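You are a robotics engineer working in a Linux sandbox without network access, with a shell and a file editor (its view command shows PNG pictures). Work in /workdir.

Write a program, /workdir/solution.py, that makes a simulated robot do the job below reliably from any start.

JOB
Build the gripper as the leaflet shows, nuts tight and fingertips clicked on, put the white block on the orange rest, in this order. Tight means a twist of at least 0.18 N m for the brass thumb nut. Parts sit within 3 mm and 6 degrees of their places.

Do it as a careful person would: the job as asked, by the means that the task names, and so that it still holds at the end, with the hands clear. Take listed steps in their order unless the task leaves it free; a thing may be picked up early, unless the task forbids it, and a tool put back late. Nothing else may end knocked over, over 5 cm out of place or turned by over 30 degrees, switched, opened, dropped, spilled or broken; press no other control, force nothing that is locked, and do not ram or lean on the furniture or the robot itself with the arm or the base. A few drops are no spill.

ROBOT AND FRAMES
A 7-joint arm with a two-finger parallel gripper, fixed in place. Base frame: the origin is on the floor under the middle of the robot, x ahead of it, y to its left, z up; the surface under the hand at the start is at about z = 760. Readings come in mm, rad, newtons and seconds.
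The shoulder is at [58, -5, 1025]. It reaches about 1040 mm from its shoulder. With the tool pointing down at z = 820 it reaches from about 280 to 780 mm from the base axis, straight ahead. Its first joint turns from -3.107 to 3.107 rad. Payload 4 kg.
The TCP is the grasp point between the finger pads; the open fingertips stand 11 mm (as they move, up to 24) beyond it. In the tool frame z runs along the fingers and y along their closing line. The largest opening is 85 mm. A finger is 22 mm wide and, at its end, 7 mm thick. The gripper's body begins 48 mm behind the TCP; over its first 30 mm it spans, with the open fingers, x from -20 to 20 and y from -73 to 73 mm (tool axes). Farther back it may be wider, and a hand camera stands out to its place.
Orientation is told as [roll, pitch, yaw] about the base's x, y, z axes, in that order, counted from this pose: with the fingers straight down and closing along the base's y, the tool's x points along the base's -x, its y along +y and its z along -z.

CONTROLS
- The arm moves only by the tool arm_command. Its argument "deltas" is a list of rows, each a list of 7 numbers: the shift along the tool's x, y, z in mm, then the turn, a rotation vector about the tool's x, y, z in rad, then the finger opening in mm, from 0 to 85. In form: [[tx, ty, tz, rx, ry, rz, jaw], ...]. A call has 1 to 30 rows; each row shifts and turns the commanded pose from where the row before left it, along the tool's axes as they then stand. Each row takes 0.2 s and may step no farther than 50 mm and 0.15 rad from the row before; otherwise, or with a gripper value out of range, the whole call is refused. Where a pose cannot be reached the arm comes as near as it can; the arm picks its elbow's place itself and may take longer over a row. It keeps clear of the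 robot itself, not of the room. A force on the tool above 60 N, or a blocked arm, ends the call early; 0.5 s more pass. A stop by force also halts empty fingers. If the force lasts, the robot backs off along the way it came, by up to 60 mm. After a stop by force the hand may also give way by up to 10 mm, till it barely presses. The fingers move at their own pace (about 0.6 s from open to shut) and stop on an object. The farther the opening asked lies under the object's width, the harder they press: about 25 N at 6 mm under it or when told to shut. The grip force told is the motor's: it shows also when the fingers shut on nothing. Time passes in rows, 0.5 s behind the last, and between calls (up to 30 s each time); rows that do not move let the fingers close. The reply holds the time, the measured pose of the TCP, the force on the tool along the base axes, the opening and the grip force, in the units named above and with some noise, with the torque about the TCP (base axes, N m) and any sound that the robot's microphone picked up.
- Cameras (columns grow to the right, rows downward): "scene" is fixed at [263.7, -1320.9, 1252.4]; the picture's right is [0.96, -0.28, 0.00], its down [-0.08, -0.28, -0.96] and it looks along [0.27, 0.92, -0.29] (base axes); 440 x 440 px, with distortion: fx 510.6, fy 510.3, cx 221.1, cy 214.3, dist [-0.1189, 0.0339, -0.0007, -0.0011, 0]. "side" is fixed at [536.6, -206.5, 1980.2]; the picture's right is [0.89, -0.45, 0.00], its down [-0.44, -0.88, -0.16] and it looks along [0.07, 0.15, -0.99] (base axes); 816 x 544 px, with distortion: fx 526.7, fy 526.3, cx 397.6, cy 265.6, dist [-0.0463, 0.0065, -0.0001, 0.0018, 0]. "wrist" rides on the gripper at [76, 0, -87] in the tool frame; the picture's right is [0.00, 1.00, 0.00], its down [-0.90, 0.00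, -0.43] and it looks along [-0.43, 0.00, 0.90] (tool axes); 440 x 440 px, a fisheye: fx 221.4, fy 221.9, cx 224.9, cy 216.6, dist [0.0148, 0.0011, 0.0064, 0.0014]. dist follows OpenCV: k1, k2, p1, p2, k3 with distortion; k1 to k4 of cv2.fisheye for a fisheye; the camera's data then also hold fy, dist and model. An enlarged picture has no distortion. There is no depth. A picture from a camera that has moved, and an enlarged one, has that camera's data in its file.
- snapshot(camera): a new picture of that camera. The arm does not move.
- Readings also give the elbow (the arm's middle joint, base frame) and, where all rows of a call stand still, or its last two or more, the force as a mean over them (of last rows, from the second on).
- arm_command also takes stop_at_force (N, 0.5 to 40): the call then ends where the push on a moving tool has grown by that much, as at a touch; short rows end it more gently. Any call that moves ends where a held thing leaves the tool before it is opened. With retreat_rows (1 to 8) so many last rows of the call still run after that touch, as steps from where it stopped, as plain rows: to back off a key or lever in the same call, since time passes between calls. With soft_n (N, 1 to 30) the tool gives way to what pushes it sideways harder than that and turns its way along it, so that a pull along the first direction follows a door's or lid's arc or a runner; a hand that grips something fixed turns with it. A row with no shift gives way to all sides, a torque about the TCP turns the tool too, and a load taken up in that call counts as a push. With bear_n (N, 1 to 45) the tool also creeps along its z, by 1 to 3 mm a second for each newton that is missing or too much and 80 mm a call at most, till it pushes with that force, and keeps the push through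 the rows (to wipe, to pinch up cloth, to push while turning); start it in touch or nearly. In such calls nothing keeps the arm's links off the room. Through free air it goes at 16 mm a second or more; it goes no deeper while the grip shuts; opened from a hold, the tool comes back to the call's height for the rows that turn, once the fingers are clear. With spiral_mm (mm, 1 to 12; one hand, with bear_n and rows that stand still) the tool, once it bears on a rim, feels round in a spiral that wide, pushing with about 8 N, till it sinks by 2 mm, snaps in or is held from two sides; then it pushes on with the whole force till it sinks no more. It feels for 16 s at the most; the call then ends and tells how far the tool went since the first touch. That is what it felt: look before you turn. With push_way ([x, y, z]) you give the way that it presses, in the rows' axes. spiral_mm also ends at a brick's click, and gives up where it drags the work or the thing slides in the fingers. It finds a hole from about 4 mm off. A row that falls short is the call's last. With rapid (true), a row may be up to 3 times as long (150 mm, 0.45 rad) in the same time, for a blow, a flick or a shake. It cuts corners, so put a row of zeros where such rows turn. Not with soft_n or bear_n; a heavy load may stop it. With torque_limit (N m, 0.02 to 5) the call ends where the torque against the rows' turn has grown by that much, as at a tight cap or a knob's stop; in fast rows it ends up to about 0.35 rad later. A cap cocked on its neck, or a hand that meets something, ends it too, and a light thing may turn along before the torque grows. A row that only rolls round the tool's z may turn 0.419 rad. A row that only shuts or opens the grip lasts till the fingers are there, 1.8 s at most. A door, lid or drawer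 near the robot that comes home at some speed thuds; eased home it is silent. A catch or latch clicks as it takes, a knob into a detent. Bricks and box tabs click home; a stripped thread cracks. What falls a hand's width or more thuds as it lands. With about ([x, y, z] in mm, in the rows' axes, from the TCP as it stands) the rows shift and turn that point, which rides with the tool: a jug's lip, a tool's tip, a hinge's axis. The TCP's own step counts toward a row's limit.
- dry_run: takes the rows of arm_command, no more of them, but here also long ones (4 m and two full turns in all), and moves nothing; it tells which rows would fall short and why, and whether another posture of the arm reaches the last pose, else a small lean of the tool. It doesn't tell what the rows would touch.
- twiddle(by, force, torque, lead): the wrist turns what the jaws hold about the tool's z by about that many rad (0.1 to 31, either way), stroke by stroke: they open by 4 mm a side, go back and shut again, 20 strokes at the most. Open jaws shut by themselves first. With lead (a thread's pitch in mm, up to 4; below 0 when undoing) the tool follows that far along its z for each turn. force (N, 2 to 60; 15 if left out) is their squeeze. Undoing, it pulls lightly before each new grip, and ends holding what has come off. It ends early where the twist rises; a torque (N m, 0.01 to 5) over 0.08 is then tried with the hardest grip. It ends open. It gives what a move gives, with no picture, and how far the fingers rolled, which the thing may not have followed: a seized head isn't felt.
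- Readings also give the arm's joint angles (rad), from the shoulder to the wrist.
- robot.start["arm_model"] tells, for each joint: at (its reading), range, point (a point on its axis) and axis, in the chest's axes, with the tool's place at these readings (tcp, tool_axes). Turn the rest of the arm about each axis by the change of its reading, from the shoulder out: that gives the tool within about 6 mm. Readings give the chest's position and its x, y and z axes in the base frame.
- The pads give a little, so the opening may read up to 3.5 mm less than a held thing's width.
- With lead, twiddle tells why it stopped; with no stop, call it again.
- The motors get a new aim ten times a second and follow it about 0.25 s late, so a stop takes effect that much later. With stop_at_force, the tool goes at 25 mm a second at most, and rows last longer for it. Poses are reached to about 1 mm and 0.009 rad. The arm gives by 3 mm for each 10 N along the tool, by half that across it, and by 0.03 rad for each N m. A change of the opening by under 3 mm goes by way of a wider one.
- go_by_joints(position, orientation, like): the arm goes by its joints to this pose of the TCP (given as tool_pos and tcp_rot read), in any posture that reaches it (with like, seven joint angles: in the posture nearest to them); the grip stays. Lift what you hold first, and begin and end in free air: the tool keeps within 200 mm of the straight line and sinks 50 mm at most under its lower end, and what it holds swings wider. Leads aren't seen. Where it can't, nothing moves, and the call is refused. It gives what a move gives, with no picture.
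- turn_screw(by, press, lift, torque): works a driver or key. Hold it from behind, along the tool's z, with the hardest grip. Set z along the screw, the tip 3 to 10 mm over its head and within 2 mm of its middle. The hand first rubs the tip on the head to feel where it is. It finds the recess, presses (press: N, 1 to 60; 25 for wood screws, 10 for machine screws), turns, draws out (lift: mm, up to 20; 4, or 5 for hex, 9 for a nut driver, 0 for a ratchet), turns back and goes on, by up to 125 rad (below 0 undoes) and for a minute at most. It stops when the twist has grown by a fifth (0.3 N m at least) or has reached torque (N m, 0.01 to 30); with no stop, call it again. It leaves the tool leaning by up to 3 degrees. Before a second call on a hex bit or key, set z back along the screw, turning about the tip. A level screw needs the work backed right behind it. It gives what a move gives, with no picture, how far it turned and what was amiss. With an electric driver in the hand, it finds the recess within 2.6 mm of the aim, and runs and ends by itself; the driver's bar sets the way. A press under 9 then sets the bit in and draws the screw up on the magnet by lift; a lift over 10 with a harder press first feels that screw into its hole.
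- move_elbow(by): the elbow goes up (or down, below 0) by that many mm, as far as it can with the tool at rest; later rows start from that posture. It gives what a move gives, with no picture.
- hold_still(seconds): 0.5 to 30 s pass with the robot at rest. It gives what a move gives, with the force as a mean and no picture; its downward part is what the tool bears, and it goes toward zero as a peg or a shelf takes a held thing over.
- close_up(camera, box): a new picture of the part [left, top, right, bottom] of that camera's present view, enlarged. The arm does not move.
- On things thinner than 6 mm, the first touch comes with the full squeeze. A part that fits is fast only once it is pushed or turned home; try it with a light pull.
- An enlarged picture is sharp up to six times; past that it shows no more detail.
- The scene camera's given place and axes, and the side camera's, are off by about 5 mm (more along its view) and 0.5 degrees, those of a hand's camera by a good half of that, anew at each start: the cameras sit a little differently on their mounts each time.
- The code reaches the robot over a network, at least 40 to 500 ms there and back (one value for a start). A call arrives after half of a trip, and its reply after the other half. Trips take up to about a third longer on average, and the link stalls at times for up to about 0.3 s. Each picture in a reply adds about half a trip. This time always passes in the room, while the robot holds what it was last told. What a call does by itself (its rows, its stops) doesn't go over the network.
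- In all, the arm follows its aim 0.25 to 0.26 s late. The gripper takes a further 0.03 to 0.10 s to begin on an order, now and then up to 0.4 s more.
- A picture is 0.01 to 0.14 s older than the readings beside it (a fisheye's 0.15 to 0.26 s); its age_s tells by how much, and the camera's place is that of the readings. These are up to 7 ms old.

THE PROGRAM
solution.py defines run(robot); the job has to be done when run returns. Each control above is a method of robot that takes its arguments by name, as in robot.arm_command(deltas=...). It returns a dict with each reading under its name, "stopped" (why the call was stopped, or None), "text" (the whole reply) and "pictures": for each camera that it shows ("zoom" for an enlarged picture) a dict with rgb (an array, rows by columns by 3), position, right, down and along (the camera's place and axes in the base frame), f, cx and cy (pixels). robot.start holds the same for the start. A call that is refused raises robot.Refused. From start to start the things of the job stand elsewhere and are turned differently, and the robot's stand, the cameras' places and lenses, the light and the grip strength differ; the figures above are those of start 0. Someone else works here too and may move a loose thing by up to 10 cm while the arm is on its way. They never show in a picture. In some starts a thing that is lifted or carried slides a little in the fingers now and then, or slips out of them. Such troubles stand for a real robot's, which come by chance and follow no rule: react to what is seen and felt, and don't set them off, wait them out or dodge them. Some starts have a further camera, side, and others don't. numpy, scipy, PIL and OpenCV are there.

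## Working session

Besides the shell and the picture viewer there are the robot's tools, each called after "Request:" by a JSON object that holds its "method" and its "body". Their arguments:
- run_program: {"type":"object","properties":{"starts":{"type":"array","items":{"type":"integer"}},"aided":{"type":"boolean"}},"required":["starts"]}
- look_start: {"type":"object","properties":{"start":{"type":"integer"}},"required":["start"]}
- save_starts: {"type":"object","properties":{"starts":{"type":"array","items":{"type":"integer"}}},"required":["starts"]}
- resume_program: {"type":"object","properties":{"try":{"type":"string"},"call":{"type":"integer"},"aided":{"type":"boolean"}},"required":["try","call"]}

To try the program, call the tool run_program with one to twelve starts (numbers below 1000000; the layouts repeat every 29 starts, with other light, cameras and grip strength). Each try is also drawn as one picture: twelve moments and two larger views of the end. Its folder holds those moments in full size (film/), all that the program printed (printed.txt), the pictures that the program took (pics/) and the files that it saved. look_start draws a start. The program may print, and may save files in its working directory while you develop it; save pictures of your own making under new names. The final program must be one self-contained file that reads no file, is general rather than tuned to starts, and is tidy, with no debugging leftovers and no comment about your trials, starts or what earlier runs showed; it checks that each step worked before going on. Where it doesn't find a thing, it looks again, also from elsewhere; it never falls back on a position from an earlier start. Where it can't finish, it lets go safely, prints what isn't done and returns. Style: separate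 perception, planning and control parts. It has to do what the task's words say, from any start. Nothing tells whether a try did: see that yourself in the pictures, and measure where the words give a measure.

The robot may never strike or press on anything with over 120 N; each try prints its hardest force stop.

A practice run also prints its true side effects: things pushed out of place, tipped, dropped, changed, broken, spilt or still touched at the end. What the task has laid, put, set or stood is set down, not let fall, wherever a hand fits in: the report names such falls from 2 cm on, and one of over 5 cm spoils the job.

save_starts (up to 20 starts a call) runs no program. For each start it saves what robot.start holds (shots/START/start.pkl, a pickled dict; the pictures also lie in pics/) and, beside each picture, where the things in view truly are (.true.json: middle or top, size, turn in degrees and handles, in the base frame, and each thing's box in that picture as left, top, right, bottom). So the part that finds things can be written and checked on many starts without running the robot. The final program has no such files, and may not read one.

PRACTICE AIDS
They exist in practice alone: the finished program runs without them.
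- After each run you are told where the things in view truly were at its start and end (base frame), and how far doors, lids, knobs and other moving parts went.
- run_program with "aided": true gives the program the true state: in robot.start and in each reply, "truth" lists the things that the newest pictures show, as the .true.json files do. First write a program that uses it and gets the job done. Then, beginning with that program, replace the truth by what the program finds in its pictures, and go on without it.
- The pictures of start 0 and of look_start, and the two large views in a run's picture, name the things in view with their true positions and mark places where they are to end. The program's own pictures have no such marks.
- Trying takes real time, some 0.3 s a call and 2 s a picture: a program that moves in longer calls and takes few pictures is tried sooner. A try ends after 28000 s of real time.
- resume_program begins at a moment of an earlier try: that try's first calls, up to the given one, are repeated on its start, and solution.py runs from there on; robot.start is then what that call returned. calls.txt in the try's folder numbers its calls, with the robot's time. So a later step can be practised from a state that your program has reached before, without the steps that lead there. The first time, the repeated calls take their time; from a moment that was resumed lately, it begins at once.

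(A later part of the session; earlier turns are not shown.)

```bash
cd /workdir; cat src/s55_grasp.py src/s70_arm.py
```

```text
# ======================================================================================
# Planning: grasps
# ======================================================================================

# The tool's pose in a part's frame, the part's width between the pads, and how poor a hold it is.
Grip = namedtuple("Grip", "tool width cost")
# One end of a carry: where the part is, and how wide the hand opens there.
Station = namedtuple("Station", "cost frame opening")
Carry = namedtuple("Carry", "cost grip start end")
PICK_GAPS, RELEASE_GAPS = (5.5, 3.5, 2.2), (3.5, 2.2)


def shortfall(value, least, wanted):
    """0 at or above what is wanted, 1 at the least that will do, infinite below that."""
    return np.where(value < least, np.inf, np.clip((wanted - value) / (wanted - least), 0, 1) ** 2)


def box_distances(points, boxes):
    """For each box, how near the points come to it (below 0: inside)."""
    if not len(points):
        return np.full(len(boxes), np.inf)
    outside = np.maximum(boxes[:, 0] - points[:, None], points[:, None] - boxes[:, 1])
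    return (np.linalg.norm(np.maximum(outside, 0), axis=2) + np.minimum(outside.max(2), 0)).min(0)


def box_lattice(boxes, counts=(5, 2, 3)):
    shares = np.indices(counts).reshape(3, -1).T / np.subtract(counts, 1)
    return boxes[:, None, 0] + shares * (boxes[:, None, 1] - boxes[:, None, 0])


def way_out(tool):
    """The direction between the pads that points most nearly up."""
    return unit(Z - tool[2, 1] * tool[:3, 1])


@lru_cache(maxsize=None)
def grips_on(kind):
    """The ways to hold a part, as stacks: tool poses in its frame, widths, costs, and which are firm."""
    grips = []
    for pinch in kind.pinches:
        shares = (np.arange(12) + 0.5) / 6 - 1
        patch = np.array([(u * pinch.half_x, 0, w * pinch.half_z) for u in shares for w in shares])
        full = min(1.0, 9 / pinch.half_x) * min(1.0, 4.5 / pinch.half_z)
        steepest = 135 if pinch.cost < 1 and (kind.topples or not kind.flips) else 45
        for pitch, flip in itertools.product(np.arange(-steepest, steepest + 1, 7.5) * DEG, range(2 - kind.is_round)):
            rotation = turn(Y * pitch) @ turn(Z * np.pi * flip) @ DOWN
            on_pad = patch @ rotation
            sideways = np.arange(3, on_pad[:, 0].max() + 9, 3)
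            offsets = np.array(list(itertools.product(np.r_[0, sideways, -sideways],
                                                      on_pad[:, 2].min() + np.arange(3, 24, 1.0))))
            covered = np.mean(np.clip(PAD_WIDTH / 2 - 0.5 - np.abs(on_pad[:, 0] - offsets[:, :1]), 0, 1)
                              * np.clip(offsets[:, 1:] - 0.5 - on_pad[:, 2], 0, 1), axis=1) / full
            for (across, depth), share in zip(offsets[covered > 0.3], covered[covered > 0.3]):
                tool = pinch.frame @ pose(rotation @ (across, 0, depth - tip_reach(pinch.width)), rotation)
                off_middle = abs(apply(inverse(tool), kind.solid.centre)[0])
                cost = (pinch.cost + 3 * max(0.0, 1 - share) ** 2 + 0.02 * abs(across) * (pinch.half_x < 20)
                        + 0.008 * off_middle + 0.004 * depth)
                grips.append((tool, pinch.width, cost, pinch.cost < 0.5 and share > 0.5))
    return tuple(np.array(column) for column in zip(*grips))


def fits_in_hand(kind, grip):
    """Whether nothing but the pads touches the part."""
    room = box_distances(apply(inverse(grip.tool), kind.solid.skin), hand_boxes(grip.width + 1.6))
    return room[:4].min() > 0.25 and room[4:].min() > 1.5


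def upright_postures(kind):
    """Rotations, with their costs, from which a part that is let go comes to lie upright."""
    rocks = [0.0] + [sign * kind.rights_itself for sign in (1, -1) if kind.rights_itself]
    return [(turn((Y if kind.is_round else X) * rock), 1.2 * abs(rock)) for rock in rocks]


def side_postures(kind):
    return [(turn((Y if kind.is_round else X) * sign * np.pi / 2), 0.0) for sign in (1, -1)]


def toppling_postures(kind):
    """Rotations in which a long, flat part stands on end so that it falls over into its upright position."""
    return [(turn(Y * sign * lean * DEG), lean / 60) for sign in (1, -1) for lean in (62, 74) if kind.colour == "grey"]


class Planner:
    """Plans how to take a part up and set it down among the things that stand in the way."""

    def __init__(self, reach, ground, things, failed_tools=(), slack=0.0):
        """With slack, the hand may come that much nearer to things: for a part that is in the hand already."""
        self.reach, self.ground, self.failed_tools, self.slack = reach, ground, failed_tools, slack
        self.points = np.vstack([apply(frame, solid.skin) for solid, frame in things])
        self.points = self.points[self.points[:, 2] > ground.table_z + 2.5]
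        self.tree = cKDTree(self.points[:, :2])

    def crowding(self, tool, boxes, points):
        """0 where the hand has room enough, infinite where it would touch something."""
        lattice = apply(tool, box_lattice(boxes))
        gaps = (lattice[..., 2] - self.ground.height(lattice, 1.5)).min(1)
        cost = 0.6 * shortfall(gaps[:4].min(), 0.8 - self.slack, 2.2) + shortfall(gaps[4:].min(), 3 - self.slack, 12)
        if np.isfinite(cost):
            local = apply(inverse(tool), points[points[:, 2] > lattice[..., 2].min() - 4])
            room = box_distances(local[(local[:, 2] < -8) | (np.abs(local[:, 0]) < 16)], boxes)
            cost += shortfall(room[:4].min(), 0.7 - self.slack, 3.0) + shortfall(room[4:].min(), 2.5 - self.slack, 10)
        return float(cost)

    def station(self, kind, frame, grip, gaps):
        """The cost of the open hand's way to or from a part, with the best of the gaps a side between pad and part."""
        tool = frame @ grip.tool
        points = np.vstack([self.points_near(tool[:3, 3], 170), apply(frame, kind.solid.skin)])
        best = Station(np.inf, frame, WIDEST)
        for number, gap in enumerate(gaps):
            opening, cost = min(grip.width + 2 * gap, WIDEST), 0.0
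            for height in (0, 6, 14, 28):
                boxes = hand_boxes(opening, grip.width if height == 0 else None)
                cost = max(cost, self.crowding(shifted(tool, height * way_out(tool)), boxes, points) + 0.15 * number)
                if cost >= best.cost:
                    break
            else:
                best = Station(cost, frame, opening)
            if best.cost < 0.15 * (number + 1) + 0.3:
                break
        return best

    def _bounds(self, frames, tools, widths, lean_cost):
        """For each grip and frame, the costs that are quick to tell: reach, lean and room under the pads."""
        bounds = np.full((len(tools), len(frames)), np.inf)
        for number, frame in enumerate(frames):
            chosen = np.flatnonzero(tools[:, :3, 2] @ frame[2, :3] < -np.cos(58 * DEG))
            placed, half = frame @ tools[chosen], widths[chosen, None] / 2 + 9
            corners = np.stack(np.broadcast_arrays(np.array([-11, 11, -11, 11]), half * [-1, -1, 1, 1],
                                                   tip_reach(widths[chosen, None])), axis=-1)
            corners = corners @ placed[:, :3, :3].transpose(0, 2, 1) + placed[:, None, :3, 3]
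            gap = (corners[..., 2] - self.ground.height(corners)).min(1)
            free = gap > 0.8 - self.slack
            placed = placed[free]
            cost = self.reach.strain(placed) + lean_cost * lean_of(placed)
            for failed in self.failed_tools:
                cost += 1.2 * ((np.linalg.norm(placed[:, :3, 3] - failed[:3, 3], axis=1) < 8)
                               & (np.abs(placed[:, :3, 1] @ failed[:3, 1]) > 0.9)
                               & (placed[:, :3, 2] @ failed[:3, 2] > 0.97))
            bounds[chosen[free], number] = cost
        return bounds

    def best_station(self, kind, frames, bounds, grip, gaps, limit):
        best = Station(limit, None, None)
        for number in np.argsort(bounds)[:8]:
            if bounds[number] >= best.cost:
                break
            station = self.station(kind, frames[number], grip, gaps)
            if station.cost + bounds[number] < best.cost:
                best = station._replace(cost=station.cost + bounds[number])
        return best if best.frame is not None else None

    def carry(self, kind, frame, goals, goal_costs, lean_cost, grip_costs=0.0, limit=9.0):
        """The best way to bring a part to one of the goal frames, or None."""
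        tools, widths, costs, _ = grips_on(kind)
        starts = kind.twin_frames(frame)
        at_start = self._bounds(starts, tools, widths, 0.6)
        costs = costs + grip_costs
        usable = np.flatnonzero(costs + at_start.min(1) < limit)
        tools, widths, costs, at_start = tools[usable], widths[usable], costs[usable], at_start[usable]
        at_end = self._bounds(goals, tools, widths, lean_cost) + goal_costs
        least = costs + at_start.min(1) + at_end.min(1)
        best = None
        for count, number in enumerate(np.argsort(least)):
            if least[number] + (0.1 + count / 400) * (best is not None) >= limit or count > 4000:
                break
            grip = Grip(tools[number], widths[number], costs[number])
            if not fits_in_hand(kind, grip):
                continue
            spare = limit - grip.cost
            start = self.best_station(kind, starts, at_start[number], grip, PICK_GAPS, spare - at_end[number].min())
            end = start and self.best_station(kind, goals, at_end[number], grip, RELEASE_GAPS, spare - start.cost)
            if end:
                limit = grip.cost + start.cost + end.cost
                best = Carry(limit, grip, start, end)
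        return best

    def free_spots(self, near, count):
        """A few places on the mats with much room round them, easy to reach and not far from a point."""
        grid = at_height(list(itertools.product(range(-60, 61, 15), range(-40, 41, 10))), MAT.high[2])
        spots = np.reshape([apply(frame, grid) for solid, frame in self.ground.slabs if solid is MAT], (-1, 3))
        room = np.minimum(self.tree.query(spots[:, :2])[0], 75)
        radius = np.linalg.norm((spots - self.reach.shoulder)[:, :2], axis=1)
        costs = ((75 - room) / 15 + np.maximum(np.abs(radius - 500) - 90, 0) / 50
                 + np.linalg.norm(spots - near, axis=1) / 700)
        chosen = []
        for number in np.argsort(costs):
            if len(chosen) < count and all(length(spots[number] - spot) > 60 for spot, _ in chosen):
                chosen.append((spots[number], costs[number] - costs.min()))
        return chosen

    def resting_places(self, kind, near, postures, spots=2):
        """Frames, with their costs, in which a part can be let go on a mat in one of the postures."""
        frames, costs = [], []
        for (spot, spot_cost), (posture, cost) in itertools.product(self.free_spots(near, spots), postures):
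            for yaw in np.arange(0, 360, 20) * DEG:
                rotation = turn(Z * yaw) @ posture
                corners = (kind.solid.corners - kind.solid.centre) @ rotation.T
                if self.tree.query(spot[:2] + corners[:, :2])[0].min() > 8:
                    frames.append(pose(spot - rotation @ kind.solid.centre - Z * corners[:, 2].min(), rotation))
                    costs.append(spot_cost + cost)
        return np.array(frames).reshape(-1, 4, 4), np.array(costs)

    def to_seat(self, kind, frame, seat):
        """The best carry straight to the seat, with a firm hold."""
        unfit = np.where(grips_on(kind)[3], 0.0, np.inf)
        return self.carry(kind, frame, kind.twin_frames(seat), 0.0, 4.0, unfit, limit=5.0)

    def to_mat(self, kind, frame):
        """The best carry to a place from where the part is easier to take."""
        is_crowded = self.tree.query(middle_of(kind, frame)[:2])[0] < kind.solid.radius + 45
        stages = [side_postures(kind) * kind.topples, toppling_postures(kind), [(frame[:3, :3], 0.0)] * int(is_crowded)]
        for postures in [upright_postures(kind)] + (stages if frame[2, 2] < 0.55 else []):
            goals, costs = self.resting_places(kind, middle_of(kind, frame), postures)
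            carry = len(goals) and self.carry(kind, frame, goals, costs, 0.8)
            if carry:
                return carry
        return None

    def points_near(self, point, radius):
        return self.points[self.tree.query_ball_point(point[:2], radius)]

    def free_shifts(self, skin):
        """The level shifts, the shortest first, along which a part with this skin meets nothing."""
        walls = cKDTree(self.points[self.points[:, 2] > skin[:, 2].min() + 3])
        least, shifts = min(1.5, walls.query(skin)[0].min() - 0.5), []
        for way in at_height(circle(0, 0, 1), 0):
            shifts += itertools.takewhile(lambda shift: walls.query(skin + shift)[0].min() >= least,
                                          np.outer(np.arange(3, 61, 3), way))
        return sorted(shifts, key=length)

    def can_shift(self, tool, opening, shift):
        """Whether the hand has room all along a shift."""
        boxes, points = hand_boxes(opening), self.points_near(tool[:3, 3], 200)
        return all(np.isfinite(self.crowding(shifted(tool, share * shift), boxes, points))
                   for share in np.linspace(0, 1, int(length(shift) / 6) + 2))

    def sidestep(self, kind, frame, grip):
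        """The shortest level shift after which a gripped part can rise without catching under anything, or None."""
        skin = apply(frame, kind.solid.skin[::2])
        roofs = cKDTree(self.points[self.points[:, 2] > skin[:, 2].max() + 1, :2])
        for shift in [0 * X] + self.free_shifts(skin):
            if roofs.query((skin + shift)[:, :2])[0].min() > 1.8:
                if self.can_shift(frame @ grip.tool, grip.width, shift):
                    return shift
        return None

    def presses(self, skin):
        """Poses in which the tips of the shut fingers bear on a part's top, the easiest first."""
        tops = [point for point in skin[np.argsort(-skin[:, 2])]
                if not np.any((np.abs(skin - point)[:, :2].max(1) < 2.5) & (skin[:, 2] > point[2] + 1))]
        spots, tools = [], []
        for point in tops:
            if all(length(point - spot) > 7 for spot in spots):
                spots.append(point)
        for yaw, (x, y), lean in itertools.product(range(0, 360, 30), ((1, 0), (-1, 0), (0, 1), (0, -1)), (0, 18, 36)):
            rotation = turn(Z * yaw * DEG) @ DOWN @ turn(np.cross((x, y, 0), Z) * lean * DEG)
            edge = np.array([x * (PAD_WIDTH / 2 - 3 * (not lean)), y * (7 - 3 * (not lean)), tip_reach(0)])
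            tools += [pose(spot - rotation @ edge, rotation) for spot in spots]
        costs = self.reach.strain(np.array(tools)) + lean_of(np.array(tools))
        return [tools[index] for index in np.argsort(costs) if np.isfinite(costs[index])
                and box_distances(apply(inverse(tools[index]), skin), hand_boxes(0)).min() > -1
                and self.can_shift(tools[index], 0, 30 * Z)]

    def drag(self, kind, frame, jig):
        """For a part that cannot be gripped: where to press on it, and the shift that draws it most into the open."""
        skin = apply(frame, kind.solid.skin[::2])
        standing = cKDTree(self.points[self.points[:, 2] > skin[:, 2].min() + 3, :2])

        def openness(shift):
            return np.minimum(standing.query((skin + shift)[:, :2])[0], 40).mean() - 0.03 * length(shift)

        to_table_edge = max(0.0, apply(inverse(jig), middle_of(kind, frame))[1] + JIG.high[1] - 10)
        shifts = [shift for shift in self.free_shifts(skin)[::2]
                  if openness(shift) > openness(0 * X) + 2 and -shift @ jig[:3, 1] <= to_table_edge]
        tools = self.presses(skin)[:40] if shifts else []
        for shift, tool in itertools.product(sorted(shifts, key=openness, reverse=True), tools):
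            if self.can_shift(tool, 0, shift) and self.can_shift(shifted(tool, shift), 0, 30 * Z):
                return tool, shift
        return None

    def put_down(self, kind, grip, goals, costs=0.0):
        """The best of the goals for a part that is in the hand already, or None."""
        bounds = self._bounds(goals, grip.tool[None], np.array([grip.width]), 0.8)[0] + costs
        return self.best_station(kind, goals, bounds, grip, RELEASE_GAPS, np.inf)

# ======================================================================================
# Control: the arm and its camera
# ======================================================================================

class Setback(Exception):
    """A step did not work out; the caller may try it another way."""

    tries_used = 1


class Missing(Setback):
    """A whole search did not bring a part to light."""

    tries_used = 4


class Unreachable(Setback):
    """The arm refused a move."""


class Arm:
    """Moves the tool, and keeps track of the pose that it was last told to take."""

    def __init__(self, robot):
        self.robot, self.reading = robot, robot.start
        self.reach = Reach(robot.start)
        self.aim, self.jaw, self.heard = self.pose, WIDEST, ""

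    @property
    def pose(self):
        return pose(self.reading["tool_pos"], Rotation.from_euler("xyz", self.reading["tcp_rot"]).as_matrix() @ DOWN)

    @property
    def width(self):
        return self.reading["width"]

    @property
    def joints(self):
        return np.array(self.reading["joint angles"], float)

    @property
    def is_gripping(self):
        return self.reading["grip_force"] > 3.5 and self.width > 2

    def mean_force(self):
        return np.array(self.call("arm_command", deltas=self.still_rows(2))["mean force"], float)

    def call(self, control, **arguments):
        try:
            self.reading = getattr(self.robot, control)(**arguments)
        except self.robot.Refused as refusal:
            raise Unreachable(f"the arm refused a move ({refusal})") from refusal
        self.heard += self.reading.get("heard", "")
        return self.reading

    def rows(self, path, step=45.0, angle_step=0.14):
        rows, here = [], self.aim
        for goal in path:
            shift, spin = goal[:3, 3] - here[:3, 3], turn_vector(here[:3, :3].T @ goal[:3, :3])
            count = int(max(length(shift) / step, length(spin) / angle_step)) + 1
            for done in range(count):
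                axes = here[:3, :3] @ turn(spin * done / count)
                rows.append([*map(float, np.r_[axes.T @ shift, spin] / count), float(self.jaw)])
            here = goal
        return rows

    def still_rows(self, count):
        return [[0.0] * 6 + [float(self.jaw)]] * count

    def follow(self, path, step=45.0, pause=0, **options):
        """Goes along the poses; tells whether it came to their end."""
        rows = self.rows(path, step) + self.still_rows(pause)
        for first in range(0, len(rows), 30):
            reply = self.call("arm_command", deltas=rows[first:first + 30], **options)
            if reply["stopped"] or any("out of reach" in key for key in reply):
                start = self.aim
                self.rest()
                if "as much as was asked" in (reply["stopped"] or ""):
                    self.aim = nearest_on_path([start, *path], self.aim[:3, 3])
                return False
        self.aim = path[-1]
        return True

    def move(self, path, step=45.0, pause=0):
        if not self.follow(path, step, pause):
            raise Setback("the arm did not get where it was sent")

    def rest(self):
        """Lets the arm come to rest, and counts further moves from where it then stands."""
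        self.call("hold_still", seconds=0.5)
        self.aim = self.pose

    def set_jaw(self, opening):
        self.jaw = float(np.clip(opening, 0, WIDEST))
        self.call("arm_command", deltas=self.still_rows(1))

    def twiddle(self):
        """Turns a nut on for a while, and ends with the fingers open. Tells whether it came tight."""
        reply = self.call("twiddle", by=31, force=15, torque=TIGHT, lead=1.0)
        self.jaw = self.width
        self.rest()
        return "rose to the torque" in (reply["stopped"] or "")

    def go_by_joints(self, goal):
        angles = Rotation.from_matrix(goal[:3, :3] @ DOWN).as_euler("xyz")
        reply = self.call("go_by_joints", position=goal[:3, 3].tolist(), orientation=angles.tolist(),
                          like=self.reach.joints(goal).tolist())
        self.aim = goal
        if reply["stopped"]:
            self.rest()
            raise Setback("the arm was stopped on its way")

    def swing_to(self, goal):
        """Goes through free air into the posture with the elbow up: by the joints, or else pose by pose."""
        try:
            self.go_by_joints(goal)
        except Unreachable:
            if not self.follow([*self.reach.sweep(self.joints, goal)[1:-1], goal]):
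                raise
            with suppress(Unreachable):
                self.go_by_joints(goal)


class Camera:
    """The hand camera."""

    def __init__(self, arm):
        self.arm, self.lens = arm, arm.robot.start["pictures"]["wrist"]
        self.mount = np.eye(4)
        self._seats = [inverse(arm.pose) @ camera_pose(self.lens)]

    @property
    def seat(self):
        """The camera's told pose in the tool's frame, averaged over all readings."""
        seats = np.array(self._seats)
        return pose(seats[:, :3, 3].mean(0), Rotation.from_matrix(seats[:, :3, :3]).mean().as_matrix())

    def zoom(self, target, radius, blockers=()):
        """An enlarged picture of a ball round the target."""
        local = apply(inverse(self.arm.pose @ self.seat @ self.mount), target)
        ring = local + np.array(circle(0, 0, radius)) @ axes_along(local, X)[:, :2].T
        slopes = ring[:, :2] / np.maximum(ring[:, 2:], 0.3 * length(local))
        middle, half = (slopes.max(0) + slopes.min(0)) / 2, max(np.ptp(slopes, axis=0).max() / 2, 0.16)
        window = np.c_[middle + rectangle(-half, half, -half, half), np.ones(4)]
        corners = lens_pixels(self.lens, apply(camera_pose(self.lens), window))
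        size = np.array(self.lens["rgb"].shape[1::-1])
        low = np.clip([corners[[0, 3], 0].max(), corners[:2, 1].max()], 0, size - 40)
        high = np.clip([corners[1:3, 0].min(), corners[2:, 1].min()], low + 40, size)
        picture = self.arm.robot.close_up(camera="wrist", box=np.rint(np.r_[low, high]).astype(int).tolist())
        view = View(picture["pictures"]["zoom"], self.mount, blockers)
        view.coarsen(target, 0.3)
        self._seats.append(inverse(self.arm.pose) @ view.told)
        view.tool = view.told @ inverse(self.seat)
        view.blockers.append((hand_shape(int(round(self.arm.width))), view.tool))
        return view
```

```bash
cd /workdir; cat src/s75_scout.py
```

```text
class Pilot:
    """Flies the hand over the bench."""

    def __init__(self, arm, bench):
        self.arm, self.bench = arm, bench

    def airspace(self, unseen_height=55):
        return Airspace(self.arm.reach, self.bench, unseen_height)

    def body(self, load=None):
        """Points of the hand, and of what it holds, in the tool's frame."""
        hand = [box_lattice(hand_boxes(opening), (3, 4, 8)).reshape(-1, 3)
                for opening in (self.arm.jaw, self.arm.width)]
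        return np.vstack(hand + ([] if load is None else [apply(load.in_tool, load.kind.solid.skin[::4])]))

    def go(self, goal, load=None):
        """Goes to a pose. A load is carried low where the hand need not lean much."""
        arm = self.arm
        if load and max(lean_of(arm.aim), lean_of(goal)) < 32 * DEG:
            *path, last = self.airspace(33).low_path(arm.aim, arm.joints, goal, self.body(load))
            arm.move([*path, last])
        else:
            first, last = self.airspace().route(arm.aim, arm.joints, goal, self.body(load))
            if not np.allclose(first, arm.aim):
                arm.move([first])
        arm.swing_to(last)
        if np.allclose(last, goal):
            arm.move([goal], pause=1)
        elif not arm.follow([goal], step=5.0, pause=2, stop_at_force=6):
            arm.move([last], step=10.0)
            raise Setback("the hand met something on its way down")

    def go_to_see(self, target, seen_at, yaw):
        """Brings the hand to where it has a point at a given place before it, with nothing in between."""
        airspace, body = self.airspace(), self.body()
        screens = self.bench.assembly() + self.bench.cartons()
        ring = target + at_height(circle(0, 0, 12), 8)

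        def hidden_share(tool):
            eye = apply(tool, CAMERA_IN_TOOL[:3, 3])
            return max((solid.hides(apply(inverse(frame), ring), apply(inverse(frame), eye)).mean()
                        for solid, frame in screens), default=0.0)

        for farther in (0, 25, 60):
            tools = [tool for tool in self.arm.reach.viewpoints(target, seen_at + farther * Z, yaw)[:120]
                     if airspace.headroom(tool, body) > 8]
            for tool in sorted(tools[:40], key=lambda tool: round(3 * hidden_share(tool)))[:9:4]:
                try:
                    return self.go(tool)
                except Unreachable:
                    continue
        raise Setback("there is no place to look from")


class Scout:
    """Takes the pictures, and keeps what is known of the bench up to date."""

    FAR, NEAR = (60, 0, 290), ((90, -45, 105), (15, 45, 90))
    TILES = ((-160, -90), (-480, -90), (-480, 150), (-160, 150), (160, 150), (480, 150), (480, -90), (160, -90))
    BACK_TILES = ((-140, 300), (-400, 300), (120, 300))
    # Looks at the jig: the point in its frame, where that is before the hand, the hand's turn, the picture's radius.
    JIG_LOOKS = (((-60, 0, 50), (90, 0, 110), -100, 110), ((-60, 0, 50), (0, 0, 85), -100, 80),
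                 ((50, 0, 60), (10, 0, 100), 0, 100), ((50, 0, 60), (100, 0, 90), 100, 100),
                 ((-60, 0, 50), (0, 0, 85), 100, 80))

    def __init__(self, pilot):
        self.pilot, self.arm, self.bench = pilot, pilot.arm, pilot.bench
        self.camera = Camera(self.arm)

    def picture(self, target, radius):
        return self.camera.zoom(target, radius, self.bench.assembly() + self.bench.cartons())

    def look(self, target, seen_at, yaw, radius):
        self.pilot.go_to_see(target, np.array(seen_at, float), yaw)
        return self.picture(target, radius)

    def places_for_jig(self):
        """Where the first pictures show something like the orange rest, then places all round the front."""
        rests = [entry for picture in self.arm.robot.start["pictures"].values()
                 for entry in orange_rests(picture["rgb"], partial(lens_pixels, picture), TABLE_Z)]
        for _, frame in sorted(rests, key=lambda entry: entry[0])[:4]:
            yield frame[:3, 3]
        for azimuth in (0, 30, -30, 60, -60):
            yield np.r_[(self.arm.reach.shoulder + turn(Z * azimuth * DEG) @ X * 460)[:2], TABLE_Z + DECK_Z]

    def find_jig(self):
        for place in self.places_for_jig():
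            view = self.look(place, (40, 0, 250), self.arm.reach.easy_yaw(place), 200)
            for _, rest in orange_rests(view.rgb, view.project, TABLE_Z)[:2]:
                grade, jig = fit_jig_roughly([view], rest)
                if grade > 0.25 and self.measure_jig(jig):
                    return
        raise Setback("the jig was not found")

    def measure_jig(self, jig):
        """Measures the jig's pose and the camera's mount; tells whether the jig is really there."""
        views, easy_yaw = [], self.arm.reach.easy_yaw(jig[:3, 3])
        for point, seen_at, spin, radius in self.JIG_LOOKS:
            self.pilot.go_to_see(apply(jig, point), np.array(seen_at, float), easy_yaw + spin * DEG)
            views.append(self.picture(apply(jig, point), radius))
        mount, jig = calibrate(views, *guess_mount(views, jig), hold_height=False)
        if support(views, JIG, jig) < 0.4:
            return False
        self.bench.jig = jig
        jig[2, 3] = self.bench.ground.table_z = self.felt_height(apply(jig, REST_MIDDLE)) - DECK_Z
        self.camera.mount, self.bench.jig = calibrate(views, mount, jig, hold_height=True)
        return True

    def felt_height(self, point):
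        """The height of a surface near a point, by two light touches with the shut fingers."""
        arm = self.arm
        arm.set_jaw(0)
        above = pose(point + Z * (tip_reach(0) + 22), turn(Z * arm.reach.easy_yaw(point)) @ DOWN)
        self.pilot.go(above)
        for depth, step in ((44, 2.0), (8, 0.8)):
            if arm.follow([shifted(arm.aim, -depth * Z)], step=step, stop_at_force=3):
                raise Setback("the fingers did not feel the orange rest")
            height = arm.pose[2, 3] - tip_reach(0)
            arm.move([shifted(arm.aim, 4 * Z)], pause=1)
        arm.move([above])
        return height

    def overview(self, place):
        self.arm.jaw = WIDEST
        place = np.r_[place[:2], self.bench.ground.table_z]
        return self.look(place, self.FAR, heading(self.bench.jig[:3, 1]) + np.pi, 195)

    def glimpse(self, views):
        """Renews what is known of the loose parts in wide pictures."""
        bench = self.bench
        kinds = [kind for kind in bench.unseated_kinds()
                 if kind is not BLOCK or (kind in bench.tumbled and not bench.has(BLOCK))]
        for part in bench.glimpsed + bench.examined:
            if part.kind in kinds and any(view.shows(view.project(part.frame[:3, 3]), 40) for view in views):
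                bench.forget(part)
        for view in views:
            scan = Scan(view, view.ground_point(bench.ground.table_z + 12), 250)
            allowed = bench.open_ground(scan) & bench.is_in_work_area(scan.chart.points, 20)
            bench.note_glimpses(find_parts(scan, kinds, bench.ground, allowed, bench.tumbled))

    def survey(self, shift=0.0):
        """Looks over the whole work area, and behind it too if the block does not show there."""
        bench = self.bench
        views = [self.overview(apply(bench.jig, (x + shift * np.sign(x), y, 0))) for x, y in self.TILES]
        if sum(solid is MAT for solid, _ in bench.ground.slabs) < 2:
            bench.ground.slabs = bench.cartons() + find_mats(views, bench.jig) + find_board(views, bench.jig)
        self.seek_block(views)
        for x, y in self.BACK_TILES:
            if not bench.has(BLOCK):
                self.seek_block([self.overview(apply(bench.jig, (x + shift, y, 0)))])
        self.glimpse(views)

    def seek_block(self, views):
        """Follows up what looks like the white block in wide pictures, and notes the box that it lies on."""
        if self.bench.has(BLOCK):
            return
        ground, found = self.bench.ground, []
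        glimpses = [sighting for sighting in (find_block(view, ground.table_z) for view in views)
                    if sighting and not self.bench.is_over_jig(sighting.frame[:3, 3])]
        for glimpse in sorted(distinct(glimpses), key=lambda sighting: -sighting.grade)[:3]:
            middle = middle_of(BLOCK, glimpse.frame)
            yaw = self.arm.reach.easy_yaw(middle)
            wide = self.look(middle, (70, -50, 190), yaw, 150)
            glimpse = find_block(wide, ground.table_z) or glimpse
            pair = [wide, self.look(middle_of(BLOCK, glimpse.frame), (0, 50, 120), yaw, 85)]
            frame = fit_pose(pair, BLOCK.solid, glimpse.frame, 8, springs=level_springs(False), rounds=14)
            found.append((judged(pair, BLOCK, frame), pair))
            if found[-1][0].grade > 0.7:
                break
        if found:
            block, pair = max(found, key=lambda entry: entry[0].grade)
            if block.grade > BLOCK.sure:
                self.bench.note_examined(block)
                if block.frame[2, 3] > ground.table_z + 20 and not self.bench.cartons():
                    ground.slabs.append(find_carton(views + pair, block.frame, ground.table_z))

    def examine(self, glimpse):
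        """Looks closely at a glimpsed part, from two sides."""
        bench = self.bench
        kinds = [kind for kind in bench.unseated_kinds()
                 if kind is glimpse.kind or kind.colour == glimpse.kind.colour == "grey"]
        with suppress(Setback):
            if kinds:
                middle, radius = middle_of(glimpse.kind, glimpse.frame), max(kind.solid.radius for kind in kinds) + 20
                yaw = self.arm.reach.easy_yaw(middle)
                yaw += wrap(2 * (heading(glimpse.frame[:3, 0]) - yaw)) / 2 * (glimpse.kind.colour == "grey")
                self.arm.jaw = WIDEST
                views = [self.look(middle, seen_at, yaw, radius) for seen_at in self.NEAR]
                part = identify(views, kinds, middle, bench.ground_under(glimpse), bench.tumbled)
                if part.grade > part.kind.sure - 0.05 * (part.kind in bench.tumbled) and bench.is_possible(part):
                    bench.note_examined(part)
        bench.forget(glimpse)

    def follow_leads(self, kind):
        """Examines what may be a part of a kind, the likeliest first, till one is found."""
        bench = self.bench
        for _ in range(8):
            leads = [glimpse for glimpse in bench.glimpsed
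                     if glimpse.kind is kind or glimpse.kind.colour == kind.colour == "grey"]
            if leads and not bench.has(kind):
                self.examine(max(leads, key=lambda lead: lead.grade + 0.3 * (lead.kind is kind)))

    def locate(self, kind):
        """A loose part of a kind, seen closely enough to take it, with its neighbours seen closely too."""
        bench = self.bench
        for search in (None, self.survey, partial(self.search_jig, kind), partial(self.survey, 70)):
            if search:
                search()
                bench.tumbled.add(kind)
            self.follow_leads(kind)
            for part in sorted(bench.examined, key=lambda part: -part.grade - bench.is_over_jig(part.frame[:3, 3])):
                if part.kind is kind:
                    for neighbour in bench.neighbours(part, 35):
                        if any(neighbour is glimpse for glimpse in bench.glimpsed):
                            self.examine(neighbour)
                    if any(part is other for other in bench.examined):
                        return part
        raise Missing(f"no {kind.name} was found")

    def confirm(self, part):
        """How a part's pose has to be corrected, by a picture from where the hand now is."""
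        middle = middle_of(part.kind, part.frame)
        view = self.picture(middle, part.kind.solid.radius + 12)
        springs = np.diag([3, 3, 300] + [3e6, 3e6, 1e3])
        frame = fit_pose([view], part.kind.solid, part.frame, 2.5, springs=springs)
        seen = judged([view], part.kind, frame, by_colour=False)
        if seen.grade < 0.33 or length(middle_of(part.kind, seen.frame) - middle) > 3:
            raise Setback("it is no longer where it was seen")
        return seen.frame @ inverse(part.frame)

    def in_hand(self, load):
        """The load, with its pose in the tool's frame as a picture shows it."""
        kind = load.kind
        view = self.picture(middle_of(kind, self.arm.pose @ load.in_tool), kind.solid.radius + 10)
        return load._replace(in_tool=inverse(view.tool) @ find_in_hand(view, kind, view.tool @ load.in_tool).frame)

    def inspect(self, kind, seat):
        """The sighting of a part that should lie on its seat, from two sides."""
        self.arm.jaw = WIDEST
        middle, yaw = middle_of(kind, seat), yaw_of(self.arm.aim)
        views = [self.look(middle, seen_at, yaw, kind.solid.radius + 20) for seen_at in self.NEAR[::-1]]
        return find_on_seat(views, kind, seat)

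    def check_seat(self, step):
        """Takes note of a part that lies on its seat or just over it, so that it is fitted anew."""
        part = self.inspect(step.kind, self.bench.jig @ step.seat)
        if part.grade > 0.5:
            self.bench.note_examined(part)

    def search_jig(self, kind):
        """Looks from three sides for a part that has fallen onto the jig."""
        bench, views = self.bench, []
        self.arm.jaw = WIDEST
        for x, spin in ((-55, 0), (55, 0), (0, np.pi)):
            middle = apply(bench.jig, (x, 0, PLATE_Z))
            views.append(self.look(middle, (60, 0, 190), self.arm.reach.easy_yaw(middle) + np.pi / 2 + spin, 150))
        bench.note_glimpses(find_on_jig(views, kind, bench)[:3])
```

```bash
cd /workdir; cat src/s80_build.py src/s85_job.py src/s90_run.py
```

```text
class Load(namedtuple("Load", "kind in_tool width opening")):
    """A part in the hand: its pose in the tool's frame, its width there, and how far the fingers open to let it go."""

    @property
    def grip(self):
        return Grip(inverse(self.in_tool), self.width, 0.0)


class Handler:
    """Takes parts up, lowers them onto their places and lets them go."""

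    APPROACH = 30.0

    def __init__(self, scout):
        self.scout, self.pilot, self.arm, self.bench = scout, scout.pilot, scout.arm, scout.bench
        self.load, self.failed_tools = None, []

    def planner(self, but=None):
        slack = 0.0 if self.load is None else 1.0
        return Planner(self.arm.reach, self.bench.ground, self.bench.things(but), self.failed_tools, slack)

    def held_pose(self):
        return self.arm.pose @ self.load.in_tool

    def tool_for(self, goal):
        return goal @ inverse(self.load.in_tool)

    def height_over(self, goal):
        return self.arm.pose[2, 3] - self.tool_for(goal)[2, 3]

    def check_hold(self):
        if not self.arm.is_gripping:
            raise Setback("it slipped out of the fingers")

    def withdraw(self):
        """Draws the hand back from a part, and out from between the jig's posts."""
        path = [shifted(self.arm.aim, self.APPROACH * way_out(self.arm.aim))]
        rise = self.bench.jig[2, 3] + STUD_TOP + 15 - path[0][2, 3]
        if rise > 0 and self.bench.is_over_jig(path[0][:3, 3], 60):
            path.append(shifted(path[0], rise * Z))
        self.arm.move(path, step=10)

    def close_on(self, part, carry):
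        """Grips a part where it lies."""
        arm, grip = self.arm, carry.grip
        tool, arm.jaw = carry.start.frame @ grip.tool, carry.start.opening
        self.failed_tools.append(tool)
        self.pilot.go(shifted(tool, self.APPROACH * way_out(tool)))
        tool = self.scout.confirm(part) @ tool
        if arm.follow([shifted(tool, self.APPROACH * way_out(tool)), tool], step=2.5, stop_at_force=4):
            arm.set_jaw(max(grip.width - part.kind.squeeze, 1.0))
            if arm.is_gripping and -4 < arm.width - grip.width < 1.5:
                miss = apply(inverse(arm.pose), tool[:3, 3]) * (1, 0, 1)
                self.load = Load(part.kind, pose(miss) @ inverse(grip.tool), grip.width, carry.end.opening)
                self.failed_tools.pop()
                return
            arm.set_jaw(max(carry.start.opening, arm.width + 4))
        elif arm.pose[2, 3] - tip_reach(arm.width) < apply(part.frame, part.kind.solid.corners)[:, 2].max() + 3:
            self.bench.note_touch(arm.pose, arm.width)
        self.withdraw()
        raise Setback("the fingers did not get a good hold of it")

    def take(self, part, carry):
        """Grips a part and lifts it; one that lies under a piece of the jig is first drawn out from there."""
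        arm, shift = self.arm, None
        if self.bench.is_over_jig(part.frame[:3, 3], 30) and part.frame[2, 3] < self.bench.jig[2, 3] + PLATE_Z:
            shift = self.planner().sidestep(part.kind, part.frame, carry.grip)
        self.close_on(part, carry)
        if shift is None:
            arm.move([shifted(arm.aim, 4 * Z)], step=2)
            arm.move([shifted(arm.aim, self.APPROACH * Z)], step=10)
        elif not arm.follow([shifted(arm.aim, offset) for offset in (Z, shift + Z, shift + 80 * Z)], step=3,
                            stop_at_force=4):
            self.set_down_here()
            raise Setback("it caught on the jig")
        self.check_hold()

    def drag(self, tool, shift):
        """Presses on a part with the shut fingers, and draws it along."""
        arm = self.arm
        arm.set_jaw(0)
        self.pilot.go(shifted(tool, self.APPROACH * Z))
        arm.follow([shifted(tool, 6 * Z), shifted(tool, -4 * Z)], step=1.5, stop_at_force=3)
        arm.follow([shifted(arm.aim, offset - 2.5 * Z) for offset in (0.1 * shift, shift)], step=3, stop_at_force=18)
        arm.move([shifted(arm.aim, 7 * Z)], step=3)
        self.withdraw()

    def hover(self, goal, height):
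        """Brings the held part over a goal, and looks how it sits in the hand."""
        self.pilot.go(shifted(self.tool_for(goal), height * Z), self.load)
        self.check_hold()
        self.load = self.scout.in_hand(self.load)

    def let_go(self):
        self.arm.set_jaw(self.load.opening)
        self.load = None
        self.withdraw()

    def lay_down(self, goal):
        self.hover(goal, 20)
        tool = self.tool_for(goal)
        if self.arm.follow([shifted(tool, 20 * Z), shifted(tool, 8 * Z)], step=4, stop_at_force=3):
            self.arm.follow([shifted(tool, -5 * Z)], step=1.0, stop_at_force=2.5)
        laid = Sighting(self.load.kind, self.held_pose(), 1.0, 1e3)
        self.let_go()
        self.bench.note_glimpses([laid])

    def put_aside(self):
        """Lays the held part on a mat, whichever way up that can be done."""
        kind, planner = self.load.kind, self.planner()
        for postures in (upright_postures(kind), side_postures(kind), [(DOWN @ self.load.in_tool[:3, :3], 0.0)]):
            station = planner.put_down(kind, self.load.grip,
                                       *planner.resting_places(kind, self.arm.aim[:3, 3], postures, spots=4))
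            if station:
                self.load = self.load._replace(opening=station.opening)
                return self.lay_down(station.frame)
        raise Setback("there is no place to put it down")

    def set_down_here(self):
        """Lowers the held part onto whatever is under it, and lets it go."""
        depth = self.arm.aim[2, 3] - self.bench.ground.table_z
        self.arm.follow([shifted(self.arm.aim, -depth * Z)], step=3, stop_at_force=3)
        self.let_go()

    def steer_to(self, tool):
        """Goes to a pose, and trims away what the readings show to be left of the way."""
        arm = self.arm
        if arm.follow([tool], step=3, pause=1, stop_at_force=5):
            for _ in range(3):
                miss = (tool[:3, 3] - arm.pose[:3, 3]) * (1, 1, 0)
                if length(miss) < 0.45:
                    break
                arm.move([shifted(arm.aim, 0.8 * miss)], pause=1)

    def slide_down(self, goal):
        """Lowers the held part, giving way to its guides, till it bears. Tells how far over the goal that is."""
        arm = self.arm
        for _ in range(6):
            arm.follow([shifted(arm.aim, -Z * (self.height_over(goal) + 1.8))], step=1.2, stop_at_force=5)
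            stuck_at = self.height_over(goal)
            if stuck_at < 1.0:
                break
            for _ in range(4):
                force = arm.mean_force()
                arm.move([shifted(arm.aim, force * (0.15, 0.15, 0) - Z * np.clip(0.3 * (7 - force[2]), -1, 1.5))])
                if self.height_over(goal) < max(stuck_at - 1.5, 1.0):
                    break
            else:
                break
        return self.height_over(goal)

    def insert(self, goal, travel):
        """Slides the held part down its guides to the goal; after a first try, well into them will do."""
        arm, kind = self.arm, self.load.kind
        arm.heard = ""
        for tries, offset in enumerate([(0, 0), (0, 0)] + circle(0, 0, 1.1)[::6]):
            self.hover(goal, travel + 14)
            station = self.planner().put_down(kind, self.load.grip, goal[None])
            if station is None:
                raise Setback("it has shifted too far in the fingers")
            self.load = self.load._replace(opening=station.opening)
            self.steer_to(shifted(self.tool_for(goal), np.r_[offset, travel + 1.5]))
            self.slide_down(goal)
            self.check_hold()
            self.load = self.scout.in_hand(self.load)
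            height = np.clip((self.held_pose() - goal)[2, 3], -3, max(1.8, min(0.4 * travel, 4.0) * (tries > 0)))
            if "snap" in arm.heard or misfit(kind, self.held_pose(), shifted(goal, height * Z)) < 0.7:
                return
            arm.move([shifted(arm.aim, Z * (self.tool_for(goal)[2, 3] + travel + 14 - arm.aim[2, 3]))], step=4)
        raise Setback("it does not go onto its place")

    def click_on(self, goal):
        """Presses a fingertip that stands on its tab home, harder and harder till it snaps."""
        arm, tool = self.arm, self.tool_for(goal)
        for depth in (2, 4, 7, 10):
            if "snap" not in arm.heard:
                arm.move([shifted(arm.aim, Z * (tool[2, 3] - depth - arm.aim[2, 3]))], step=1.0)
        if "snap" not in arm.heard:
            arm.move([shifted(tool, 25 * Z)], step=3)
            raise Setback("it did not click")
        arm.move([shifted(arm.aim, Z * (arm.pose[2, 3] - arm.aim[2, 3]))], step=3, pause=1)

    def nudge(self, shift):
        """Moves a held part a little way along the level, as far as it goes easily."""
        self.arm.follow([shifted(self.arm.aim, shift * (1, 1, 0))], step=0.5, pause=1, stop_at_force=4)

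    def tighten(self, nut, seat):
        """Runs down a nut that stands on its stud, and tightens it. Tells whether it came tight."""
        arm, width = self.arm, NUT.pinches[0].width
        tool = pose(np.r_[seat[:2, 3], nut[2, 3] + 4.5 + tip_reach(width)],
                    turn(Z * arm.reach.easy_yaw(seat[:3, 3])) @ DOWN)
        arm.jaw, is_tight = width + 10, False
        self.pilot.go(shifted(tool, 25 * Z))
        if arm.follow([tool], step=2.5, stop_at_force=4):
            for _ in range(4):
                if not is_tight and arm.pose[2, 3] - tip_reach(width) > seat[2, 3] + 3.5:
                    is_tight = arm.twiddle()
        self.withdraw()
        return is_tight


class Builder:
    """Works through the steps of the leaflet, and checks each one before the next."""

    def __init__(self, robot):
        self.arm, self.bench = Arm(robot), Bench()
        self.pilot = Pilot(self.arm, self.bench)
        self.scout = Scout(self.pilot)
        self.handler = Handler(self.scout)
        self.moves, self.upset_at, self.flaws = 0, None, []

    def prepare(self):
        self.persist("finding the jig", self.scout.find_jig, 2)
        self.persist("looking over the parts", self.scout.survey, 3)

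    def build(self):
        for step in STEPS[len(self.bench.seated):]:
            self.complete(step)

    def complete(self, step):
        self.moves, self.handler.failed_tools = 0, []
        part = self.persist(f"fitting the {step.kind.name}", partial(self.place, step), 12)
        if step.kind is NUT:
            part = self.persist("tightening the thumb nut", partial(self.tighten, step), 4)
        elif step.kind is FINGERTIP:
            part = self.persist("centring the fingertip", partial(self.centre, step, part), 3)
        self.bench.seated.append(part)

    def persist(self, work, attempt, tries):
        """Repeats an attempt until it ends without a setback."""
        while tries > 0:
            try:
                self.tidy_up()
                return attempt()
            except Setback as setback:
                tries -= setback.tries_used
                print(f"Setback in {work}: {setback}.")
        raise Setback(f"{work} did not work out")

    def tidy_up(self):
        """After a setback: lays aside what is still held, and looks again where things may have moved."""
        handler = self.handler
        if handler.load and self.arm.is_gripping:
            handler.put_aside()
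        elif handler.load:
            self.bench.tumbled.add(handler.load.kind)
            self.upset_at, handler.load = middle_of(handler.load.kind, handler.held_pose()), None
            handler.withdraw()
        if self.upset_at is not None:
            place, self.upset_at = self.upset_at, None
            self.scout.glimpse([self.scout.overview(place)])
            if self.bench.is_over_jig(place, 60):
                step = STEPS[len(self.bench.seated)]
                self.scout.check_seat(step)
                if not any(self.bench.is_over_jig(part.frame[:3, 3]) for part in self.bench.examined):
                    self.scout.search_jig(step.kind)

    def take(self, part, carry):
        self.upset_at = middle_of(part.kind, part.frame)
        self.bench.forget(part)
        self.handler.take(part, carry)
        self.upset_at, self.bench.felt = None, []

    def fetch(self, kind, seat):
        """Takes up a part so that it can go onto the seat; one that lies badly is first laid out on a mat."""
        for _ in range(5):
            part = self.scout.locate(kind)
            planner = self.handler.planner(but=part)
            carry = planner.to_seat(kind, part.frame, seat)
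            detour = planner.to_mat(kind, part.frame) if carry is None or carry.cost > 2.2 + self.moves else None
            if detour and (carry is None or detour.cost < carry.cost + 0.5):
                self.moves += 1
                self.take(part, detour)
                self.handler.lay_down(detour.end.frame)
                self.bench.tumbled.add(kind)
            elif carry:
                self.take(part, carry)
                return carry.end.frame
            else:
                self.draw_out(part, planner.drag(kind, part.frame, self.bench.jig))
        raise Setback("it cannot be brought to lie well")

    def draw_out(self, part, drag):
        self.bench.forget(part)
        self.bench.felt = []
        if drag is None:
            raise Setback("it cannot be taken as it lies")
        tool, shift = drag
        self.handler.drag(tool, shift)
        self.bench.note_glimpses([part._replace(frame=shifted(part.frame, shift))])

    def seat_for(self, step):
        """Where a part goes: a nut as far as its thread, a fingertip to its finger, which has some play."""
        bench = self.bench
        if step.kind is not FINGERTIP:
            return shifted(bench.jig @ step.seat, THREAD_LENGTH * (step.kind is NUT) * Z)
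        kind = LEFT_FINGER if step.seat[1, 3] > 0 else RIGHT_FINGER
        number = [earlier.kind for earlier in STEPS].index(kind)
        bench.seated[number] = self.scout.inspect(kind, bench.jig @ STEPS[number].seat)
        return bench.seated[number].frame @ inverse(STEPS[number].seat) @ step.seat

    def place(self, step):
        """Brings a part to its seat, and returns its sighting there."""
        kind, handler = step.kind, self.handler
        seat = self.seat_for(step)
        goal = self.fetch(kind, seat)
        if kind is FINGERTIP:
            handler.insert(shifted(goal, SNAP_TRAVEL * Z), step.travel - SNAP_TRAVEL)
            handler.click_on(goal)
            handler.nudge(middle_of(kind, self.bench.jig @ step.seat) - middle_of(kind, handler.held_pose()))
            handler.let_go()
            return Sighting(kind, seat, 0.0, 0.0)
        handler.insert(goal, step.travel - THREAD_LENGTH * (kind is NUT))
        handler.let_go()
        self.upset_at = middle_of(kind, seat)
        part = self.scout.inspect(kind, seat)
        if part.grade < 0.35 or misfit(kind, part.frame, seat) > 0.8:
            raise Setback("it does not sit right")
        self.upset_at = None
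        return part

    def tighten(self, step):
        seat = self.bench.jig @ step.seat
        is_tight = self.handler.tighten(self.scout.inspect(NUT, seat).frame, seat)
        nut = self.scout.inspect(NUT, seat)
        if not is_tight or misfit(NUT, nut.frame, seat) > 0.8:
            raise Setback("it is not tight on the cover yet")
        return nut

    def centre(self, step, tip):
        """Checks a clicked fingertip, and shifts it with its finger if that stands askew in its play."""
        seat = self.bench.jig @ step.seat
        for nudges in range(3):
            tip = self.scout.inspect(FINGERTIP, tip.frame)
            carry = self.handler.planner().to_seat(FINGERTIP, tip.frame, seat)
            if misfit(FINGERTIP, tip.frame, seat) < 0.6 or nudges == 2 or carry is None:
                break
            with suppress(Setback):
                self.handler.close_on(tip, carry)
                self.handler.nudge(middle_of(FINGERTIP, seat) - middle_of(FINGERTIP, tip.frame))
                self.handler.let_go()
        if tip.grade < 0.35 or misfit(FINGERTIP, tip.frame, seat) > 1:
            self.flaws.append("a fingertip has clicked but is not seen on its place")
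        return tip

    def leave(self):
        """Lets go of what is still held, and lifts the hand clear."""
        handler = self.handler
        for action in (handler.put_aside, handler.set_down_here):
            with suppress(Setback):
                if handler.load and self.arm.is_gripping:
                    action()
        with suppress(Setback):
            self.arm.move([self.pilot.airspace().raised(self.arm.aim, self.bench.ground.table_z + 240)])

    def report(self):
        left = [f"the {step.kind.name} is not fitted" for step in STEPS[len(self.bench.seated):]] + self.flaws
        return "Not done: " + "; ".join(left) + "." if left else "The gripper is built and the block is on its rest."


def run(robot):
    builder = Builder(robot)
    try:
        builder.prepare()
        builder.build()
    except Setback as setback:
        print(f"Stopped: {setback}.")
    builder.leave()
    print(builder.report())
```

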